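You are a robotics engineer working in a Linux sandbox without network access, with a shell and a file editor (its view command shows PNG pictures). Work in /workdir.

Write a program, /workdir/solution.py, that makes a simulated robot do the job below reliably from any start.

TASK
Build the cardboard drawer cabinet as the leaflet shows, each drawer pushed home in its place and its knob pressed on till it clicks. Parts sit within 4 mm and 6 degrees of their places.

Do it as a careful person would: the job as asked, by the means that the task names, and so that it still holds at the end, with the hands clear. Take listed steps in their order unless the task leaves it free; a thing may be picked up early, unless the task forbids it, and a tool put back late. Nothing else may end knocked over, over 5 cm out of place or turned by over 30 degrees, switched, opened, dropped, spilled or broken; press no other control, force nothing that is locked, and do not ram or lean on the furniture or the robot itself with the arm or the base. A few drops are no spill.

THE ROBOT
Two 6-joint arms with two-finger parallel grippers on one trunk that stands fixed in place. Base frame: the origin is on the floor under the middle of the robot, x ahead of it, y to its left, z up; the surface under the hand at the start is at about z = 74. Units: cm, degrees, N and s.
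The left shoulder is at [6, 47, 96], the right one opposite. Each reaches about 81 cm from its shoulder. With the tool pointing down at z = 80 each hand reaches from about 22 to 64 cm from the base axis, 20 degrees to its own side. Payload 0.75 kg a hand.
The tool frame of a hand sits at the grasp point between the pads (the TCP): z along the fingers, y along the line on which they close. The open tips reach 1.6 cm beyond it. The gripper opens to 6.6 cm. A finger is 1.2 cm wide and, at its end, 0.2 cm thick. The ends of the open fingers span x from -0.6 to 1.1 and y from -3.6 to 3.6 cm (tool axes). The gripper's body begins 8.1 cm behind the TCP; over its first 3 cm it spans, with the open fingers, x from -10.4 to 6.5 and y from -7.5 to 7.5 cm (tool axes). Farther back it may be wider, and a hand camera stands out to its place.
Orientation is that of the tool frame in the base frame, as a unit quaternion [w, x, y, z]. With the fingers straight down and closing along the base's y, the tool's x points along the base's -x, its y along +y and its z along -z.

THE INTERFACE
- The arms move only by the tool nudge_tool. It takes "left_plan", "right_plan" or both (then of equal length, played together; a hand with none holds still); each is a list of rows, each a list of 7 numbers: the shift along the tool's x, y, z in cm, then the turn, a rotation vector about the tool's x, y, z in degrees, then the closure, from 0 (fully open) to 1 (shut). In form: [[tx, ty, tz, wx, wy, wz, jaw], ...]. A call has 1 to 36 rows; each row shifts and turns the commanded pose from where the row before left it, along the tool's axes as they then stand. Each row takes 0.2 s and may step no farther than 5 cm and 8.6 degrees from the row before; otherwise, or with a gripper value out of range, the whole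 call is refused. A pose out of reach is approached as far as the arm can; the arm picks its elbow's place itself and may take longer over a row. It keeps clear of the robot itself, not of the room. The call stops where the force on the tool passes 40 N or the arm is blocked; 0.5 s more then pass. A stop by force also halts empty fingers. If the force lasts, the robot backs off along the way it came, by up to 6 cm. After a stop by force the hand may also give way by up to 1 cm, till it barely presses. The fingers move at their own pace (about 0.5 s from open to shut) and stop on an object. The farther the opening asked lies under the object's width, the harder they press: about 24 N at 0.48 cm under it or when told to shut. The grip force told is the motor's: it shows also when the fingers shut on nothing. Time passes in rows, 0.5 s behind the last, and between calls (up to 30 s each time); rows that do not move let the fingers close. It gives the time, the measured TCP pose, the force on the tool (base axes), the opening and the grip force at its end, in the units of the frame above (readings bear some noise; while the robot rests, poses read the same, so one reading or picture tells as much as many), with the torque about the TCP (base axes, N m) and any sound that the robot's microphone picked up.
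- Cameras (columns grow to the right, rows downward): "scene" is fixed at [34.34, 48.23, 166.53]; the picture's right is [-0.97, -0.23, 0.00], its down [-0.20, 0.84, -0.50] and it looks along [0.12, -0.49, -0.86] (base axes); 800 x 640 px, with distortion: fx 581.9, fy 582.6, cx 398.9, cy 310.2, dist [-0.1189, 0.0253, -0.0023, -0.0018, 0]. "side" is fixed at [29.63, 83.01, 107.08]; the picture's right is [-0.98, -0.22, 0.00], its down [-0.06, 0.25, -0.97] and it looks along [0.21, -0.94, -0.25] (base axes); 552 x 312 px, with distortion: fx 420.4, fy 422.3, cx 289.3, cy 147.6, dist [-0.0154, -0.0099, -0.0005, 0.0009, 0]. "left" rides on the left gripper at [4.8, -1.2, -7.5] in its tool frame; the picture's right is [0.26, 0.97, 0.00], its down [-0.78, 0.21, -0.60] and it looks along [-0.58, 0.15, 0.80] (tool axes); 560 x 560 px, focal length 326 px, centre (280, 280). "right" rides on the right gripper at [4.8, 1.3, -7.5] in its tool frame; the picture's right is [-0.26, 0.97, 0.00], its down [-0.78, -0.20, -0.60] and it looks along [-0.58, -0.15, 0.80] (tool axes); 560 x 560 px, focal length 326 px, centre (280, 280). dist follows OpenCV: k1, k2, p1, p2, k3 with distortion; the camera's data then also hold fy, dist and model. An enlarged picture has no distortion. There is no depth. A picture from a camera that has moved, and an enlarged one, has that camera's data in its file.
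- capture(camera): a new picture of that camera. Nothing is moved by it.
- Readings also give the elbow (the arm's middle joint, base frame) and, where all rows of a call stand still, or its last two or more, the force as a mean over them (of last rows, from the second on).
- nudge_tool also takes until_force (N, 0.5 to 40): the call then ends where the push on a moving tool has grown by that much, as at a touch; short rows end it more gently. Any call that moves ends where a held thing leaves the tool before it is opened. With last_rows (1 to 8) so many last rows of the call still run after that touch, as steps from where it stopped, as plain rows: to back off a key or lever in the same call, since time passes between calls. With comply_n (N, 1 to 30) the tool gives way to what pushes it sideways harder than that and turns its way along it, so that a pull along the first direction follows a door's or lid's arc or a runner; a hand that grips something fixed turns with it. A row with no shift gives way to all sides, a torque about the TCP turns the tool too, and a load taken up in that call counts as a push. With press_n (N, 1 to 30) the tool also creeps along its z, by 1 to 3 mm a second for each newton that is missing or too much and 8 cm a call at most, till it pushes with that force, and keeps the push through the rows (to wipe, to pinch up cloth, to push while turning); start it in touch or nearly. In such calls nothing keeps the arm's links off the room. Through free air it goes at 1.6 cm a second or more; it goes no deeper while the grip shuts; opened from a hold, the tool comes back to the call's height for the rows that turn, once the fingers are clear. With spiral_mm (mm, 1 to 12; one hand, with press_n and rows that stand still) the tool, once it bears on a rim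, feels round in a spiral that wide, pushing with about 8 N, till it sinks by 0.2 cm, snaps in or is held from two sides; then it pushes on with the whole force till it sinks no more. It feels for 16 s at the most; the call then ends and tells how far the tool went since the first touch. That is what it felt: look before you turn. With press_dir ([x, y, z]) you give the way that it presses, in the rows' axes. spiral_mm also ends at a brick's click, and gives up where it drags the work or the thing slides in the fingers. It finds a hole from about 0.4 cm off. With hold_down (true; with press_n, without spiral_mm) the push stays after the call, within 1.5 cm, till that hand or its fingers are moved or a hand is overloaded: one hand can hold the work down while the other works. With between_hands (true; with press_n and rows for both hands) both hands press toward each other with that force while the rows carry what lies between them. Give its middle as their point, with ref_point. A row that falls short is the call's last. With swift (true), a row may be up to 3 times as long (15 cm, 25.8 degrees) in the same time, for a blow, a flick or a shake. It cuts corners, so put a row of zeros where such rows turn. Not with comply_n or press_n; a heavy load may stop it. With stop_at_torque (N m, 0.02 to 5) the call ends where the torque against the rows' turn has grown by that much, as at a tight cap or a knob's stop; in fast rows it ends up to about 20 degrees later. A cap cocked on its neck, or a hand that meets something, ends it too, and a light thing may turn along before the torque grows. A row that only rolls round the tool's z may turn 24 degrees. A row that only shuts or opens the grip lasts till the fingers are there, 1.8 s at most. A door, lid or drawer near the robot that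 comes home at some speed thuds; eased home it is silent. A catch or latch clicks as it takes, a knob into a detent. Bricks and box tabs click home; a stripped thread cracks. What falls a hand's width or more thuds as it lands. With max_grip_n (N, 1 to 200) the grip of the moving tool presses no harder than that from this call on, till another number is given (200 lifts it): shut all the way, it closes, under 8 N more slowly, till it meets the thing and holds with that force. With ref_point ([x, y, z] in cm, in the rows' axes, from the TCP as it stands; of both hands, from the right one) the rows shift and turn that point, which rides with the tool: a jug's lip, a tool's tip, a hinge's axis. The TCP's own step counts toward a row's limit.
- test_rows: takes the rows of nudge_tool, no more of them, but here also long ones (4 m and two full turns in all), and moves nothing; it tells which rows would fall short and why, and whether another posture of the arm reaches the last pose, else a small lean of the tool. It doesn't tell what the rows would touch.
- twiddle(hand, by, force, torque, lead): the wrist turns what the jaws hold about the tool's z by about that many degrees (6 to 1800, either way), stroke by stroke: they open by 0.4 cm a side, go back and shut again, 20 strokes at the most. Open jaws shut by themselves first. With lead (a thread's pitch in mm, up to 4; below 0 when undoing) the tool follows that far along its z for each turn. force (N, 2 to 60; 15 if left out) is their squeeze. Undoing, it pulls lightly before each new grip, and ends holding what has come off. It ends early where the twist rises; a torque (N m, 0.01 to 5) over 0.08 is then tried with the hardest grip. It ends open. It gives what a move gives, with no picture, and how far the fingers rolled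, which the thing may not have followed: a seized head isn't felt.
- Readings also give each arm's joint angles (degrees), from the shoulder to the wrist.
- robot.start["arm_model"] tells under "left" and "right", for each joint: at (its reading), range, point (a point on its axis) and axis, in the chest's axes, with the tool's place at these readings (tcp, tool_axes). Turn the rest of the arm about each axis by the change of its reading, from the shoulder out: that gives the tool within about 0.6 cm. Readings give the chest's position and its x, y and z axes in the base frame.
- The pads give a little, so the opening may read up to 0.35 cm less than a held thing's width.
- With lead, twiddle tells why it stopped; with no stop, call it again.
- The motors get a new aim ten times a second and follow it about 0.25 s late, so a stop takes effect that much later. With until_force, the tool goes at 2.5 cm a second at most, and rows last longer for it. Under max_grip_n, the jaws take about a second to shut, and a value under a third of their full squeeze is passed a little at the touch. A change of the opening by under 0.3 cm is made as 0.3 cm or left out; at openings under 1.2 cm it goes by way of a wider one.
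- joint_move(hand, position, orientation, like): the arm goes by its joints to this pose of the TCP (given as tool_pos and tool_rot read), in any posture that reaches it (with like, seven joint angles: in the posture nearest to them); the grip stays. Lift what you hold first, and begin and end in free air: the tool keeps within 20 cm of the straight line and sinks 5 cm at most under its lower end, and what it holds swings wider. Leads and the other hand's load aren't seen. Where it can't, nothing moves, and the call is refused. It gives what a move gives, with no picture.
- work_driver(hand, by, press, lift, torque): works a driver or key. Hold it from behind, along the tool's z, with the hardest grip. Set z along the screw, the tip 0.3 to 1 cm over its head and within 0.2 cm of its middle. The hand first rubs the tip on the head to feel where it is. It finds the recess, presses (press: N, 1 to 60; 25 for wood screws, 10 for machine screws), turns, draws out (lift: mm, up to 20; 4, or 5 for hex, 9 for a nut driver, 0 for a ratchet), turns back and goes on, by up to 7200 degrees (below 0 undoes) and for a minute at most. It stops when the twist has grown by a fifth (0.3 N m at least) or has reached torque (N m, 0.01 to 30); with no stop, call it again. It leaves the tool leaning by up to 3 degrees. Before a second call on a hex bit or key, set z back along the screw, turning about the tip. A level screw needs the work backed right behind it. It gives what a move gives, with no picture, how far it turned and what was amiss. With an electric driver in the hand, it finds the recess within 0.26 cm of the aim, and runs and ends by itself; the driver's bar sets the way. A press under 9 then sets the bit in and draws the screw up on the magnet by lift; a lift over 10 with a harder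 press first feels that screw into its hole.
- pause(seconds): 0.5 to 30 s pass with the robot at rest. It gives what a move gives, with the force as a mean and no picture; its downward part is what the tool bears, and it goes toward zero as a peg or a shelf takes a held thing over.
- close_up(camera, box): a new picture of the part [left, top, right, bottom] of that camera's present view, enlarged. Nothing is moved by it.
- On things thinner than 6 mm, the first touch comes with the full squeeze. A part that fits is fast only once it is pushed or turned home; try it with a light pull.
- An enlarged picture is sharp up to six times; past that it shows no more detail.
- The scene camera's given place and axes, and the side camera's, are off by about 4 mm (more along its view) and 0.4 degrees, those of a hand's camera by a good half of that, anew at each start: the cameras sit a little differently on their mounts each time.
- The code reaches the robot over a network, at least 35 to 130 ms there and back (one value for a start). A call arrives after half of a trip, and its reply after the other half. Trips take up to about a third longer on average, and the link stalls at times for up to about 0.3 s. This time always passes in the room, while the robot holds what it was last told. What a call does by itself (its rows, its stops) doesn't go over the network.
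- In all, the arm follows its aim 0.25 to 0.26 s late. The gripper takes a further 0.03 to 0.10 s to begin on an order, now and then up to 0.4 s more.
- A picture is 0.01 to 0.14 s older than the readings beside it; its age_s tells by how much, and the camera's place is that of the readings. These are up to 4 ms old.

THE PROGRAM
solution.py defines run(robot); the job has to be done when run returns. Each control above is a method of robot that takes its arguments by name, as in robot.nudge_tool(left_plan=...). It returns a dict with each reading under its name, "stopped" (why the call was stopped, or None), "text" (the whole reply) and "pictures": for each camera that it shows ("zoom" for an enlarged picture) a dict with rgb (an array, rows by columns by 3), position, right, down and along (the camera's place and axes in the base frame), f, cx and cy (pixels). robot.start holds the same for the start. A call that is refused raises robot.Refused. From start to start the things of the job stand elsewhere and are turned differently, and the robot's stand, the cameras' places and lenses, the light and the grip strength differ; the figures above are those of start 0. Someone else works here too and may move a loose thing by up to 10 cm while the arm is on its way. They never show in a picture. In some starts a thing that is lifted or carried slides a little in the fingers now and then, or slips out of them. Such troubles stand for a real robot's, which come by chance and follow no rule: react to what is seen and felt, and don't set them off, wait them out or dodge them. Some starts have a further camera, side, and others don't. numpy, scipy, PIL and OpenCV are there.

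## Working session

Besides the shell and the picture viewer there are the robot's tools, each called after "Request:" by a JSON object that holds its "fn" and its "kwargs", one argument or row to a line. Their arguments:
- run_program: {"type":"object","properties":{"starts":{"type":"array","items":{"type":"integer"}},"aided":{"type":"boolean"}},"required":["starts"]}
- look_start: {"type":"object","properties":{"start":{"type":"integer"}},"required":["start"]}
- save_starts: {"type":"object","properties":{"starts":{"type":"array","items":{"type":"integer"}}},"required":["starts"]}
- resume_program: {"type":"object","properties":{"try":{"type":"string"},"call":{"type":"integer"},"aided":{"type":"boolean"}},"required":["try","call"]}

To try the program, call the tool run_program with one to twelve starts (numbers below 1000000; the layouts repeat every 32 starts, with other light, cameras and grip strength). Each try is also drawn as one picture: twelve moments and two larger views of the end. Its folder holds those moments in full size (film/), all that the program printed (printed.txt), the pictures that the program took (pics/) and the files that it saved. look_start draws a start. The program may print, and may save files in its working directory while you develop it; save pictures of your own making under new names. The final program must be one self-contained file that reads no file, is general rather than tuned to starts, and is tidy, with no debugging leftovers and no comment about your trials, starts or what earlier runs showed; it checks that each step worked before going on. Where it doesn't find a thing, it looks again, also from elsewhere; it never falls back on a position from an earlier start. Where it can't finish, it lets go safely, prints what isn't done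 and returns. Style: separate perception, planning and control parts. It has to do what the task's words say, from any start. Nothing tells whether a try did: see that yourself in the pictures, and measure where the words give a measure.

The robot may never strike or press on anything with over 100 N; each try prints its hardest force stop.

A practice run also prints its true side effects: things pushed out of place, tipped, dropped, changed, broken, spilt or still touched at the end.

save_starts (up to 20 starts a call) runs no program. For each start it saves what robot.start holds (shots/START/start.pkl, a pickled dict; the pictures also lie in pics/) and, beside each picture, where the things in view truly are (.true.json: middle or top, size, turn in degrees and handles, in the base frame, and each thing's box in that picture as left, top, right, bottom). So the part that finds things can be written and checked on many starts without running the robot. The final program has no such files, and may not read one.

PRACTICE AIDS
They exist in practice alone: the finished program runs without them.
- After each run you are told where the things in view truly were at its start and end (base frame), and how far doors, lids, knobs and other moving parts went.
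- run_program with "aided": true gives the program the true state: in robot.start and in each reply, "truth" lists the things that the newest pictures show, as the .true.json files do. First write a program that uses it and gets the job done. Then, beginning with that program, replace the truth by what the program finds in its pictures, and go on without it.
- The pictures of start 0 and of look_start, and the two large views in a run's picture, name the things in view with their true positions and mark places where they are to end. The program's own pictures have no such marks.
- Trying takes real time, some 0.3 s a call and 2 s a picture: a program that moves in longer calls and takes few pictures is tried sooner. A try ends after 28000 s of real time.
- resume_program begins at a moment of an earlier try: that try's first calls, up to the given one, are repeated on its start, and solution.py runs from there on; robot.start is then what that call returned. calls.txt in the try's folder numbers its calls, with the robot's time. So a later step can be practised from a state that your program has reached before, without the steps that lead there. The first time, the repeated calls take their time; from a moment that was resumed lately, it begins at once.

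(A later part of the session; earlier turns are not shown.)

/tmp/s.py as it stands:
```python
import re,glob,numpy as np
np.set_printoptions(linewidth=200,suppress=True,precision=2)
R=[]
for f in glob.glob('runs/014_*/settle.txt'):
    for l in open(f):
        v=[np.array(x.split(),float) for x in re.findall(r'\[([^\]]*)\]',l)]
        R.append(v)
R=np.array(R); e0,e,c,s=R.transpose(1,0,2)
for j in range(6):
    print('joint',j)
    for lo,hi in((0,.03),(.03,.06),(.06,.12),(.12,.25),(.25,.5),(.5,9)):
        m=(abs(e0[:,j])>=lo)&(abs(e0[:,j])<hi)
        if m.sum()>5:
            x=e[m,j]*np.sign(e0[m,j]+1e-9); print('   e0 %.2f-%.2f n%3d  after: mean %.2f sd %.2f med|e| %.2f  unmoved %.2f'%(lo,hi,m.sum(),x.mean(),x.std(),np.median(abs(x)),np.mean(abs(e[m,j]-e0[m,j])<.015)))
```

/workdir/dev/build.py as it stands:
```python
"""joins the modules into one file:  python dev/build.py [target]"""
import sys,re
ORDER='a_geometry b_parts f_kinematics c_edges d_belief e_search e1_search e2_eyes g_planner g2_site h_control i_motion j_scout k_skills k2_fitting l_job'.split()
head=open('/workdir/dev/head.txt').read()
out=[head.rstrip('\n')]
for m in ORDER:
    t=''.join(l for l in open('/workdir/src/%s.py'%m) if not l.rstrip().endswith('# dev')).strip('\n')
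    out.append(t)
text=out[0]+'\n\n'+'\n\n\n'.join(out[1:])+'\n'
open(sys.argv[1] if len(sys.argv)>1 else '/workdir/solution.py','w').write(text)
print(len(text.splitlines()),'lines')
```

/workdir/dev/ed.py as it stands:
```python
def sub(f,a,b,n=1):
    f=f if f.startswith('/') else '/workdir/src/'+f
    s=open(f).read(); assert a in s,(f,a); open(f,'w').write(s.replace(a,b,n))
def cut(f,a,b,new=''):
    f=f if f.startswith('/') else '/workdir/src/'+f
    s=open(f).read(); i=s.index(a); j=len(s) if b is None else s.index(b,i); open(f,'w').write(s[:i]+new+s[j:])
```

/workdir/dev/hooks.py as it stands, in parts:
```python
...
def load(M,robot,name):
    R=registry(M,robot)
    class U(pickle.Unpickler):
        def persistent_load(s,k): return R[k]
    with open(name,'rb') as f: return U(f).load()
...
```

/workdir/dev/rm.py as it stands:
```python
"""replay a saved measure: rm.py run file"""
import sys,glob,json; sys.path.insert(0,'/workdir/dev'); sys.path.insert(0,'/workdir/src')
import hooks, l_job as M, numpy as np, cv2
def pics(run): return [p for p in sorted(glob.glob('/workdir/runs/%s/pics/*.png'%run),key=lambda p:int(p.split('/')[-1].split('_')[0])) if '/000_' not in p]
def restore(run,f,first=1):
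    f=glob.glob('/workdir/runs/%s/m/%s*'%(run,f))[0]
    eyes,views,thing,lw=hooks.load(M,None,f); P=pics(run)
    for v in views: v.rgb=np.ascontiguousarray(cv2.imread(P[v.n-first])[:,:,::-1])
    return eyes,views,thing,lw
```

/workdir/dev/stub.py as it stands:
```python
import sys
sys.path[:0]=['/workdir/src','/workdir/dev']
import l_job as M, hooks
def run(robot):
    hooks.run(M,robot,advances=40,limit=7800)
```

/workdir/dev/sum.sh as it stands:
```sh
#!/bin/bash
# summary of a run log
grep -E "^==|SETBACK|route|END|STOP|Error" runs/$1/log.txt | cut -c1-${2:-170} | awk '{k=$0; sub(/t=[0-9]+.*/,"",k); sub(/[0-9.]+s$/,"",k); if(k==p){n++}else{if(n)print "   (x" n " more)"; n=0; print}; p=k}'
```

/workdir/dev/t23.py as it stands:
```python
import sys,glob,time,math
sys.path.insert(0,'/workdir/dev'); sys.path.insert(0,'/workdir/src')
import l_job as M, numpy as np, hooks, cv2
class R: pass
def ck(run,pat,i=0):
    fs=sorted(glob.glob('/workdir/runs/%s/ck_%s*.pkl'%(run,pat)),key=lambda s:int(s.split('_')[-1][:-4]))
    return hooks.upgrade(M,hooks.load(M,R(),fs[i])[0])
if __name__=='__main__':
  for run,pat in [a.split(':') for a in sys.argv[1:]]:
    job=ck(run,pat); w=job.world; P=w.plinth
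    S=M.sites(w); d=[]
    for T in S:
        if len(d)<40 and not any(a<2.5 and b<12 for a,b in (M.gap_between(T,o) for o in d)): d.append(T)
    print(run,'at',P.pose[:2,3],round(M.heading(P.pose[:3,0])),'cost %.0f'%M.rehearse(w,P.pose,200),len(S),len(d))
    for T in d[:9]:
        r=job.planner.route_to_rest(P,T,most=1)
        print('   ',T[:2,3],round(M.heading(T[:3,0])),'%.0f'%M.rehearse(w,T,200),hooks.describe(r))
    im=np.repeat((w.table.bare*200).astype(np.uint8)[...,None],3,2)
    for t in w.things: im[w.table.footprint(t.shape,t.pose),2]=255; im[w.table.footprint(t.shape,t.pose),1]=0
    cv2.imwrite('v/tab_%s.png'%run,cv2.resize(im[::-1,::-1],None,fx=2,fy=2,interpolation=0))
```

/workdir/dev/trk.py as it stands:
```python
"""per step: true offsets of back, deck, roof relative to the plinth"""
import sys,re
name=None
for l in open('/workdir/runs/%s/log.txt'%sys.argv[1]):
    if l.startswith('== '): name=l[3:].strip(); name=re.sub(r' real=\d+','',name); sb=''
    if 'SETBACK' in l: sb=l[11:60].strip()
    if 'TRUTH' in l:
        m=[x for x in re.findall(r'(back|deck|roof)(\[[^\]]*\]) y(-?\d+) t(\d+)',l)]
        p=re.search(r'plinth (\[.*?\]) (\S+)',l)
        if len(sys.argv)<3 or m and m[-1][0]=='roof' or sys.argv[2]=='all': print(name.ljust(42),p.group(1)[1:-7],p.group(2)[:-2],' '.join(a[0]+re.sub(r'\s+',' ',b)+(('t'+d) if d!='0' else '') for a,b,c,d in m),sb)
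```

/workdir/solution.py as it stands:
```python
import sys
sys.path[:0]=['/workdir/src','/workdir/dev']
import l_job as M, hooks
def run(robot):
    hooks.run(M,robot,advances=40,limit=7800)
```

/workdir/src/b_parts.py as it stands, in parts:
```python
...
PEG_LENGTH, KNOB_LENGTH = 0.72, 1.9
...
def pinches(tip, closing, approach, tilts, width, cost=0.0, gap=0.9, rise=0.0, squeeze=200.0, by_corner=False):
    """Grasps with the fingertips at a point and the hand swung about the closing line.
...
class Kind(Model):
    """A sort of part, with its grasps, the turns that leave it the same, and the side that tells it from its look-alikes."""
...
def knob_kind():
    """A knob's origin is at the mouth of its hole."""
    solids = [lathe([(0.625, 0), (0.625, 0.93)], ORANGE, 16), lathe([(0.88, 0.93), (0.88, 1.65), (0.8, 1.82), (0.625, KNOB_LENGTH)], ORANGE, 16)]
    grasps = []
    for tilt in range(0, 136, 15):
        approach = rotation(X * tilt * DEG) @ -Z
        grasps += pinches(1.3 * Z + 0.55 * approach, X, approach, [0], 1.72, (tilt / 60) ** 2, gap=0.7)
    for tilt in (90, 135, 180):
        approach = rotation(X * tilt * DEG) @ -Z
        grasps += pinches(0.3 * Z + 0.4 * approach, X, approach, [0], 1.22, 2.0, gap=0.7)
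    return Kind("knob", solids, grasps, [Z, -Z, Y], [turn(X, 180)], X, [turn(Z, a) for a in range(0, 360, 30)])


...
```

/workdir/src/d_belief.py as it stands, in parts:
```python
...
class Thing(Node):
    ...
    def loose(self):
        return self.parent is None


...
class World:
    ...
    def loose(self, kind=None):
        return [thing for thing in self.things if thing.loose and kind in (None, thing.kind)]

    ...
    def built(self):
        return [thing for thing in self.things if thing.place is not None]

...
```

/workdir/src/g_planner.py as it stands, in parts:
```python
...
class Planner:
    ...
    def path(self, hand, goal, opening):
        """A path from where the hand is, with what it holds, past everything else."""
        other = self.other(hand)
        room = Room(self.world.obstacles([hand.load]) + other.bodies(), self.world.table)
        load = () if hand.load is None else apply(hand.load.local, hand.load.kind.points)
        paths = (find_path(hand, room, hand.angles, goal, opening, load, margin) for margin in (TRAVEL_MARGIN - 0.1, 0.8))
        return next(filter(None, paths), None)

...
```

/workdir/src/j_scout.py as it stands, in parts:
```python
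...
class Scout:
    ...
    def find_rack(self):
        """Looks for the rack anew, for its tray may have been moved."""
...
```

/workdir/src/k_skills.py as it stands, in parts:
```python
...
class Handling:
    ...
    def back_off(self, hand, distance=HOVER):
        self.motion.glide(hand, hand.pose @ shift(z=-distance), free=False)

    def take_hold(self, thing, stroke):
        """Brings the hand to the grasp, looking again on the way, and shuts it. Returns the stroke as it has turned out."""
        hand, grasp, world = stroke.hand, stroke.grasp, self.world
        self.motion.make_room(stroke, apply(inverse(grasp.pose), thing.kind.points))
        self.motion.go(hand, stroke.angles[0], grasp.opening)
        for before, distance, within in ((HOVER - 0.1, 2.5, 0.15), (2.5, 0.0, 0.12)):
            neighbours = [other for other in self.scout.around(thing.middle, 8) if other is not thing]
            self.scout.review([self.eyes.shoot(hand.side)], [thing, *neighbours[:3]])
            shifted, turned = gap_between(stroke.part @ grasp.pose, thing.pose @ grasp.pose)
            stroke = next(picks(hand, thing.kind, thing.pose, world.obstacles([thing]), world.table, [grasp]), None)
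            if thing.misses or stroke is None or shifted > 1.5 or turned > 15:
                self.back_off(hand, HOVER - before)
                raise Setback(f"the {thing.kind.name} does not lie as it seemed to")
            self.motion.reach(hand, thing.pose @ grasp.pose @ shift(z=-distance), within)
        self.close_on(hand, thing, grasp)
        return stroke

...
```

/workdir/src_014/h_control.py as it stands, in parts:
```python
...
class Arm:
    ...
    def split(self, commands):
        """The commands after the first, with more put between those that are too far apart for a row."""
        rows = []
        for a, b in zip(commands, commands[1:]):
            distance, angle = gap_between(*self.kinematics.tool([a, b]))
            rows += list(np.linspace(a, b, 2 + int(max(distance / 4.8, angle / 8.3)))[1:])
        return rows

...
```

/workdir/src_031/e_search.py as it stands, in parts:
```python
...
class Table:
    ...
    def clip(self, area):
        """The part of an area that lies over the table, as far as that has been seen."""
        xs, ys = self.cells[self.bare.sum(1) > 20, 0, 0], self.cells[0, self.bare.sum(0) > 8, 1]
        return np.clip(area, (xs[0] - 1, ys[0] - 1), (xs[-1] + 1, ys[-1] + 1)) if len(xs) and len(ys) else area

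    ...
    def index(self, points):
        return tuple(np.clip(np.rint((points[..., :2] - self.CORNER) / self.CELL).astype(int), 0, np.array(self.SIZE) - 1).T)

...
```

```bash
cd /workdir; python - <<'EOF'
import sys; sys.path.insert(0,'dev')
from ed import *
sub('b_parts.py','''    return Kind("knob", solids''','''    grasps += pinches(KNOB_LENGTH / 2 * Z + 0.3 * X, Z, X, [0], KNOB_LENGTH, 3.0, gap=0.7)
    return Kind("knob", solids''')
EOF
dev/sum.sh 031_start1 150 | head -40; ls runs/031_start1/m | awk -F_ '{print $1"_"$2}' | uniq | tail -40 | tr '\n' ' '; grep -n "hunt" runs/031_start1/log.txt | head
```

```text
== find parts t=0 call=0 real=1
== set out plinth t=86 call=33 real=544
  route NONE 0.0s
   (x2 more)
  route pick r w1.49 tilt9 c5.1 | fit r w1.49 tilt9 c7.6 0.0s
  route NONE 0.0s
  route pick r w1.49 tilt9 c4.6 | fit r w1.49 tilt9 c3.8 0.0s
  route pick r w1.49 tilt29 c0.6 | put down r w1.49 tilt29 c0.4,r w1.49 tilt19 c0.5[38. -6. 74.] | fit r w1.49 tilt20 c0.8 0.4s
   (x1 more)
  route put down r w1.49 tilt29 c0.4,r w1.49 tilt19 c0.5[38. -6. 74.] | fit r w1.49 tilt20 c0.8 0.2s
  route pick r w1.49 tilt19 c0.5 | fit r w1.49 tilt20 c0.8 0.1s
  route fit r w1.49 tilt20 c0.9 0.0s
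== back t=186 call=77 real=676
  route pick l w0.60 tilt60 c1.9 | fit l w0.60 tilt59 c1.9 0.1s
  route fit l w0.60 tilt60 c1.9 0.2s
== lower wall 1 t=226 call=116 real=763
  route pick l w0.60 tilt29 c0.4 | fit l w0.60 tilt30 c0.4 0.3s
   (x1 more)
!! SETBACK the wall does not lie as it seemed to t=239 call=120
== lower wall 1 t=239 call=120 real=778
  route pick l w0.60 tilt11 c0.2 | fit l w0.60 tilt15 c0.4 0.2s
   (x1 more)
  route fit l w0.60 tilt14 c0.6 0.3s
== lower wall 2 t=289 call=162 real=871
  route pick l w0.60 tilt18 c0.1 | hand over l w0.60 tilt90 c0.4,r w0.60 tilt90 c0.4F[44.  6. 93.] | fit r w0.60 tilt15 c0.1 0.3s
   (x1 more)
  route hand over l w0.60 tilt78 c0.4,r w0.60 tilt79 c0.4F[44.  6. 93.] | fit r w0.60 tilt15 c0.1 0.1s
  route fit r w0.60 tilt15 c0.1 0.1s
== lower wall 3 t=366 call=226 real=992
  route pick l w0.60 tilt22 c0.1 | hand over l w0.60 tilt90 c0.4,r w0.60 tilt90 c0.4F[44.  6. 93.] | fit r w0.60 tilt15 c0.1 0.4s
   (x1 more)
  route hand over l w0.60 tilt78 c0.4,r w0.60 tilt79 c0.4F[44.  6. 93.] | fit r w0.60 tilt15 c0.1 0.3s
  route fit r w0.60 tilt15 c0.1 0.1s
== deck t=434 call=279 real=1097
  route pick r w1.49 tilt3 c0.0 | fit r w1.49 tilt0 c0.0 0.2s
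  route fit r w1.49 tilt1 c0.1 0.2s
== upper wall 1 t=485 call=320 real=1180
  route pick l w0.60 tilt31 c0.5 | fit l w0.60 tilt30 c0.4 0.3s
   (x1 more)
!! SETBACK the left hand shut to 0.0 cm on the wall t=505 call=330
115_wall 117_back 117_plinth 117_wall 120_back 120_plinth 120_wall 123_back 123_plinth 123_wall 127_deck 128_deck 129_deck 130_back 130_deck 130_plinth 134_back 134_deck 134_plinth 136_back 136_deck 136_plinth 139_back 139_deck 139_plinth 142_back 142_deck 142_plinth 146_wall 147_wall 148_wall 149_wall 150_wall 151_wall 152_wall 153_wall 154_wall 155_wall 156_wall 157_wall 278: hunt wall t=241 call=122 real=782
```

```bash
cd /workdir; sed -n 262,296p runs/031_start1/log.txt | cut -c1-170; cat > dev/t28.py <<'EOF'
from t23 import *
job0=ck('031_start1','back'); w0=job0.world
panels0=[t for t in w0.things if t.kind in (M.WALL,M.BACK)]
print([t.middle.round(1).tolist() for t in panels0])
fs=sorted(glob.glob('/workdir/runs/031_start1/m/%s_*.pkl'%sys.argv[1]),key=lambda s:int(s.split('_')[-1][:-4]))
eyes,views,thing,leeway=hooks.load(M,R(),fs[0]); w=eyes.world; w.phantoms=[]
for t in w.belief.members:
    if isinstance(t,M.Thing): t.slot=None
for t0,s in zip(panels0,M.RACKED):
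    t=w.belief.members[w0.belief.members.index(t0)]
    if t in w.things and t.loose: t.slot=s
panels=[t for t in w.loose() if t.slot]
print(len(panels),[v.camera for v in views],[t.middle.round(1).tolist() for t in panels])
middle=np.mean([t.middle for t in panels],axis=0); area=np.clip(middle[:2]+[[-18],[18]],*M.WORK_AREA)
t=time.process_time(); eyes.find_rack(panels,views,area); print(time.process_time()-t,[t.middle.round(1).tolist() for t in panels])
EOF
```

```text
== lower wall 1 t=239 call=120 real=778
 visit  t=239 call=120 real=778
   #54 left wall s0.21 n131 c0.72 NO [-0.07 -0.04 -0.07] [-0.3  0.7 -0.1]
   #54 left wall s0.68 n134 c0.29 ok [2.74 0.24 0.4 ] [  0.3 -10.8   6. ]
   #54 left wall s0.30 n124 c0.42 ok [-0.26 -0.02 -0.12] [ 0.  -0.5 -0.6]
   #54 left wall s0.45 n128 c0.73 ok [ 1.62 -1.    0.15] [-0.6 -3.  -0.2]
   #54 left wall s0.56 n117 c0.89 ok [0.35 0.05 0.25] [ 1.2  0.1 -0. ]
   #54 left plinth s0.61 n463 c0.95 ok [ 0.   -0.4  -0.04] [ 0.3 -0.1  0.2]
   #54 left wall s0.19 n106 c0.56 NO [ 0.02 -0.1  -0.1 ] [ 0.3 -0.2  0.3]
   #54 left wall s0.40 n97 c0.74 ok [0.71 1.77 0.13] [-3.6  4.8  5.6]
   #54 left roof s0.06 n124 c0.06 NO [0.02 0.05 0.03] [0.2 0.  0.1]
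   #54 left roof s0.65 n181 c0.84 ok [2.49 1.57 0.21] [ 2.  -0.3  6.8]
   #54 left wall s0.17 n65 c0.61 NO [ 0.01 -0.09 -0.07] [ 0.2 -0.2  0.1]
   #54 left wall s0.42 n43 c0.82 ok [ 0.82  1.39 -0.  ] [-9.2  0.7  8.8]
   #54 left wall s0.07 n67 c0.70 NO [-0.02 -0.03 -0.02] [ 0.2  0.6 -0. ]
   #54 left wall s0.66 n50 c0.80 ok [ 0.53  1.22 -0.46] [-1.6  7.5  6.2]
 hunt wall t=241 call=122 real=782
   #55 scene deck s0.32 n132 c0.89 ok [0.08 0.09 0.09] [-1.  -0.3 -0.3]
      surprise 27
   #55 scene deck s0.67 n195 c0.90 ok [0.07 0.77 0.04] [ 0.6 -3.8  1. ]
   #55 scene plinth s0.53 n477 c0.91 ok [0.06 0.   0.01] [ 0.3 -0.1 -0. ]
   #55 scene wall s0.12 n165 c0.52 NO [-0.03 -0.02 -0.01] [-0.  -0.  -0.2]
   #55 scene wall s0.80 n185 c0.85 ok [ 1.28 -0.18 -0.09] [-0.4 -0.2  6.9]
   #55 scene wall s0.58 n204 c0.95 ok [ 0.6  -0.74  0.81] [1.5 0.9 1.3]
   #55 scene wall s0.14 n118 c0.75 NO [ 0.03  0.05 -0.  ] [-0.3  0.1  0.2]
   #55 scene wall s0.70 n197 c0.96 ok [1.85 0.7  0.14] [-1.1  7.5  6.7]
   #55 scene wall s0.11 n114 c0.81 NO [ 0.02 -0.    0.  ] [-0.2  0.  -0. ]
   #55 scene wall s0.86 n191 c0.96 ok [ 1.86  1.22 -0.26] [-2.3  7.   6. ]
   #55 scene wall s0.49 n148 c0.95 ok [-0.07 -0.3   0.14] [ 0.4 -0.1  0. ]
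   #55 scene wall s0.37 n158 c0.77 ok [ 0.09 -0.12  0.24] [0.3 0.  0. ]
   #55 scene wall s0.85 n164 c0.95 ok [ 0.88  1.5  -0.53] [-3.5  4.6 -2.8]
   #55 scene roof s0.74 n431 c0.88 ok [-0.02  0.12  0.15] [-1.5  0.8  0.3]
      surprise 31
   #55 scene roof s0.82 n430 c0.86 ok [-0.06  0.18  0.26] [-1.8  1.   0.2]
  found wall [61.4 18.8 77.4] margin inf
```

```bash
cd /workdir; python - <<'EOF'
import sys; sys.path.insert(0,'dev')
from ed import *
sub('k_skills.py','''                self.back_off(hand, HOVER - before)
''','''                thing.misses = max(thing.misses, 1)
                self.back_off(hand, HOVER - before)
''')
EOF
cd dev; OMP_NUM_THREADS=1 python t28.py 055;  OMP_NUM_THREADS=1 python t28.py 054; OMP_NUM_THREADS=1 python t28.py 150;  grep -m3 -n "TRUTH" ../runs/031_start1/log.txt | cut -c1-200
```

```text
[[49.9, 31.1, 76.7], [49.9, 27.6, 76.5], [49.8, 23.6, 76.5], [49.4, 19.4, 76.8], [49.2, 15.5, 76.8], [49.0, 11.5, 76.6], [48.9, 7.7, 76.8], [59.4, 18.9, 79.9]]
6 ['scene'] [[49.8, 31.1, 76.8], [50.9, 26.9, 76.2], [49.7, 23.5, 76.6], [49.3, 19.4, 76.9], [51.4, 14.3, 76.8], [49.5, 9.9, 76.9]]
[[49.9, 31.1, 76.7], [49.9, 27.6, 76.5], [49.8, 23.6, 76.5], [49.4, 19.4, 76.8], [49.2, 15.5, 76.8], [49.0, 11.5, 76.6], [48.9, 7.7, 76.8], [59.4, 18.9, 79.9]]
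7 ['left'] [[49.9, 31.1, 76.8], [49.9, 27.5, 76.5], [49.7, 23.5, 76.6], [49.4, 19.4, 76.9], [51.2, 14.5, 76.6], [50.1, 11.3, 76.7], [48.9, 7.7, 76.9]]
[[49.9, 31.1, 76.7], [49.9, 27.6, 76.5], [49.8, 23.6, 76.5], [49.4, 19.4, 76.8], [49.2, 15.5, 76.8], [49.0, 11.5, 76.6], [48.9, 7.7, 76.8], [59.4, 18.9, 79.9]]
3 ['left'] [[49.5, 29.9, 76.8], [50.1, 26.7, 77.3], [50.3, 22.5, 77.5]]
129:  TRUTH plinth [55.0, -10.6, 75.7] 85.0 
173:  TRUTH plinth [49.9, -7.7, 75.7] -91.0 
246:  TRUTH plinth [49.9, -7.7, 75.7] -91.0 back[-0.1  4.5  7.9] y0 t0Traceback (most recent call last):
  File "/workdir/dev/t28.py", line 15, in <module>
    t=time.process_time(); eyes.find_rack(panels,views,area); print(time.process_time()-t,[t.middle.round(1).tolist() for t in panels])
                           ~~~~~~~~~~~~~~^^^^^^^^^^^^^^^^^^^
  File "/workdir/src/e2_eyes.py", line 183, in find_rack
    find = Search(views, self.world.obstacles(panels) + self.world.phantoms).find(Rack([panel.slot for panel in panels]), *area)
           ~~~~~~^^^^^^^^^^^^^^^^^^^^^^^^^^^^^^^^^^^^^^^^^^^^^^^^^^^^^^^^^^^
  File "/workdir/src/e1_search.py", line 158, in __init__
    self.evidence = [Evidence(view, self.bodies) for view in views]
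                     ~~~~~~~~^^^^^^^^^^^^^^^^^^^
  File "/workdir/src/e1_search.py", line 79, in __init__
    self.view, self.tones, self.ratios = view, view.level(1), {}
                                               ~~~~~~~~~~^^^
  File "/workdir/src/c_edges.py", line 45, in level
    self.levels.append(tone(cv2.GaussianBlur(self.rgb * self.gains, (0, 0), 0.8)))
                                             ~~~~~~~~~^~~~~~~~~~~~
TypeError: unsupported operand type(s) for *: 'NoneType' and 'float'
Traceback (most recent call last):
  File "/workdir/dev/t28.py", line 15, in <module>
    t=time.process_time(); eyes.find_rack(panels,views,area); print(time.process_time()-t,[t.middle.round(1).tolist() for t in panels])
                           ~~~~~~~~~~~~~~^^^^^^^^^^^^^^^^^^^
  File "/workdir/src/e2_eyes.py", line 183, in find_rack
    find = Search(views, self.world.obstacles(panels) + self.world.phantoms).find(Rack([panel.slot for panel in panels]), *area)
           ~~~~~~^^^^^^^^^^^^^^^^^^^^^^^^^^^^^^^^^^^^^^^^^^^^^^^^^^^^^^^^^^^
  File "/workdir/src/e1_search.py", line 158, in __init__
    self.evidence = [Evidence(view, self.bodies) for view in views]
                     ~~~~~~~~^^^^^^^^^^^^^^^^^^^
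  File "/workdir/src/e1_search.py", line 79, in __init__
    self.view, self.tones, self.ratios = view, view.level(1), {}
                                               ~~~~~~~~~~^^^
  File "/workdir/src/c_edges.py", line 45, in level
    self.levels.append(tone(cv2.GaussianBlur(self.rgb * self.gains, (0, 0), 0.8)))
                                             ~~~~~~~~~^~~~~~~~~~~~
TypeError: unsupported operand type(s) for *: 'NoneType' and 'float'
Traceback (most recent call last):
  File "/workdir/dev/t28.py", line 15, in <module>
    t=time.process_time(); eyes.find_rack(panels,views,area); print(time.process_time()-t,[t.middle.round(1).tolist() for t in panels])
                           ~~~~~~~~~~~~~~^^^^^^^^^^^^^^^^^^^
  File "/workdir/src/e2_eyes.py", line 183, in find_rack
    find = Search(views, self.world.obstacles(panels) + self.world.phantoms).find(Rack([panel.slot for panel in panels]), *area)
           ~~~~~~^^^^^^^^^^^^^^^^^^^^^^^^^^^^^^^^^^^^^^^^^^^^^^^^^^^^^^^^^^^
  File "/workdir/src/e1_search.py", line 158, in __init__
    self.evidence = [Evidence(view, self.bodies) for view in views]
                     ~~~~~~~~^^^^^^^^^^^^^^^^^^^
  File "/workdir/src/e1_search.py", line 79, in __init__
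    self.view, self.tones, self.ratios = view, view.level(1), {}
                                               ~~~~~~~~~~^^^
  File "/workdir/src/c_edges.py", line 45, in level
    self.levels.append(tone(cv2.GaussianBlur(self.rgb * self.gains, (0, 0), 0.8)))
                                             ~~~~~~~~~^~~~~~~~~~~~
TypeError: unsupported operand type(s) for *: 'NoneType' and 'float'
```

```bash
cd /workdir; grep -n "rgb" dev/trk.py dev/hooks.py | cut -c1-260 | head -6
```

```text
dev/hooks.py:12:    im=np.clip(view.rgb*view.gains,0,255)[:,:,::-1]; im=(255*(im/255.)**.7).astype(np.uint8)
dev/hooks.py:31:                if not S.get('images'): d['rgb']=None
```

```bash
cd /workdir; grep -n "pics\|imread\|Image" dev/*.py | cut -c1-260 | head -5; sed -n 24,56p dev/hooks.py | cut -c1-200
```

```text
dev/a8.py:4:    st=pickle.load(open(f'/workdir/shots/{s}/start.pkl','rb')); t=json.load(open(f'/workdir/shots/{s}/pics/000_scene.true.json'))['things']
dev/fake.py:19:    st=pickle.load(open(f'/workdir/shots/{s}/start.pkl','rb')); tr=json.load(open(f'/workdir/shots/{s}/pics/000_scene.true.json'))['things']
dev/g4.py:35:mont(['/workdir/v/a.png',cv2.imread('/workdir/v/b.png')[:620]],'/workdir/v/a.png',1,1100,False)
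dev/rm.py:4:def pics(run): return [p for p in sorted(glob.glob('/workdir/runs/%s/pics/*.png'%run),key=lambda p:int(p.split('/')[-1].split('_')[0])) if '/000_' not in p]
dev/rm.py:7:    eyes,views,thing,lw=hooks.load(M,None,f); P=pics(run)
def save(M,robot,obj,name):
    ids={id(v):k for k,v in registry(M,robot).items()}
    class P(pickle.Pickler):
        def persistent_id(s,o): return ids.get(id(o))
        def reducer_override(s,o):
            if isinstance(o,M.View):
                d=dict(o.__dict__); d['levels']=[]; d.pop('pic',None); d.pop('items',None)
                if not S.get('images'): d['rgb']=None
                return object.__new__,(M.View,),d
            return NotImplemented
    with open(name,'wb') as f: P(f).dump(obj)
def load(M,robot,name):
    R=registry(M,robot)
    class U(pickle.Unpickler):
        def persistent_load(s,k): return R[k]
    with open(name,'rb') as f: return U(f).load()
def describe(route):
    if route is None: return 'NONE'
    def g(s):
        T=s.hand.arm.kinematics.tool(s.angles[1]); return '%s w%.2f tilt%d c%.1f%s'%(s.hand.side[0],s.grasp.width,np.degrees(np.arccos(-T[2,2])),s.cost,'F' if s.angles[1,4]<0 else '')
    return ' | '.join(st.action+' '+','.join(g(s) for s in st.strokes)+(str(st.strokes[0].part[:3,3].round()) if st.action in('hand over','put down') else '') for st in route)
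def truth_report(M):
    tr=S['truth'] or []; pl=[t for t in tr if 'plinth' in t['name']]
    if not pl: return
    B=M.flat_pose(*pl[0]['centre'][:2],74,pl[0]['yaw']); out=[]
    for t in tr:
        p=M.apply(M.inverse(B),t['centre'])
        if t is not pl[0] and abs(p[0])<11.5 and abs(p[1])<9: out.append('%s%s y%.0f t%.0f'%(t['name'].replace('cabinet ','').replace(' drawer','').split()[-1],p.round(1),(t['yaw']-pl[0]['yaw']+90)%18
    log('  TRUTH plinth',pl[0]['centre'],pl[0]['yaw'],'; '.join(out))
def install(M,robot):
    global LOG
    LOG=open('log.txt','a'); os.makedirs('o',exist_ok=True); S['truth']=robot.start.get('truth'); S['t0']=time.time()
    shoot,sight,accept,send,settle=M.Eyes.shoot,M.Eyes.sight,M.Eyes.accept,M.Arm.send,M.Arm.settle
```

```bash
cd /workdir; sed -n 5,12p dev/rm.py | cut -c1-200; cd dev; python - <<'EOF'
s=open('t28.py').read()
s=s.replace("w=eyes.world; w.phantoms=[]","""w=eyes.world; w.phantoms=[]
P=[p for p in sorted(glob.glob('/workdir/runs/031_start1/pics/*.png'),key=lambda p:int(p.split('/')[-1].split('_')[0])) if '/000_' not in p]
for v in views: v.rgb=cv2.imread(P[v.n-1])[:,:,::-1].astype(np.float32)""").replace("print([t.middle.round(1).tolist() for t in panels0])\n","")
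open('t28.py','w').write(s)
EOF
for n in 055 054 150; do OMP_NUM_THREADS=1 python t28.py $n 2>&1 | tail -3; done
```

```text
def restore(run,f,first=1):
    f=glob.glob('/workdir/runs/%s/m/%s*'%(run,f))[0]
    eyes,views,thing,lw=hooks.load(M,None,f); P=pics(run)
    for v in views: v.rgb=np.ascontiguousarray(cv2.imread(P[v.n-first])[:,:,::-1])
    return eyes,views,thing,lw
6 ['scene'] [[49.8, 31.1, 76.8], [50.9, 26.9, 76.2], [49.7, 23.5, 76.6], [49.3, 19.4, 76.9], [51.4, 14.3, 76.8], [49.5, 9.9, 76.9]]
0.858882488 [[51.6, 6.1, 77.5], [51.3, 10.0, 77.5], [51.0, 13.9, 77.5], [50.7, 17.8, 77.5], [50.4, 21.7, 77.5], [50.1, 25.6, 77.5]]
7 ['left'] [[49.9, 31.1, 76.8], [49.9, 27.5, 76.5], [49.7, 23.5, 76.6], [49.4, 19.4, 76.9], [51.2, 14.5, 76.6], [50.1, 11.3, 76.7], [48.9, 7.7, 76.9]]
0.833345749 [[49.9, 31.1, 76.8], [49.9, 27.5, 76.5], [49.7, 23.5, 76.6], [49.4, 19.4, 76.9], [51.2, 14.5, 76.6], [50.1, 11.3, 76.7], [48.9, 7.7, 76.9]]
3 ['left'] [[49.5, 29.9, 76.8], [50.1, 26.7, 77.3], [50.3, 22.5, 77.5]]
0.775128922 [[49.9, 22.3, 76.9], [50.2, 18.4, 77.0], [50.6, 14.5, 77.0]]
```

```bash
cd /workdir; rm -rf src_032; cp -r src src_032; python dev/build.py /tmp/built.py; python - <<'EOF'
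import ast,builtins,sys
src=open('/tmp/built.py').read(); t=ast.parse(src)
sys.path.insert(0,'/tmp'); import built
names=set(dir(builtins))|set(vars(built))
class V(ast.NodeVisitor):
    pass
bound={n.id for n in ast.walk(t) if isinstance(n,ast.Name) and isinstance(n.ctx,ast.Store)}|{a.arg for n in ast.walk(t) if isinstance(n,ast.arguments) for a in n.args+n.kwonlyargs+[x for x in (n.vararg,n.kwarg) if x]}|{n.name for n in ast.walk(t) if isinstance(n,(ast.FunctionDef,ast.ClassDef,ast.ExceptHandler))}
print({n.id for n in ast.walk(t) if isinstance(n,ast.Name) and n.id not in names|bound})
used={n.id for n in ast.walk(t) if isinstance(n,ast.Name) and isinstance(n.ctx,ast.Load)}|{n.attr for n in ast.walk(t) if isinstance(n,ast.Attribute)}
print('unused',[n.name for n in ast.walk(t) if isinstance(n,(ast.FunctionDef,ast.ClassDef)) and n.name not in used and not n.name.startswith('__')],[k for k in vars(built) if k.isupper() and k not in used])
print(len(src.splitlines()))
EOF
cp dev/stub.py solution.py
```

```text
3487 lines
set()
unused [] []
3487
```

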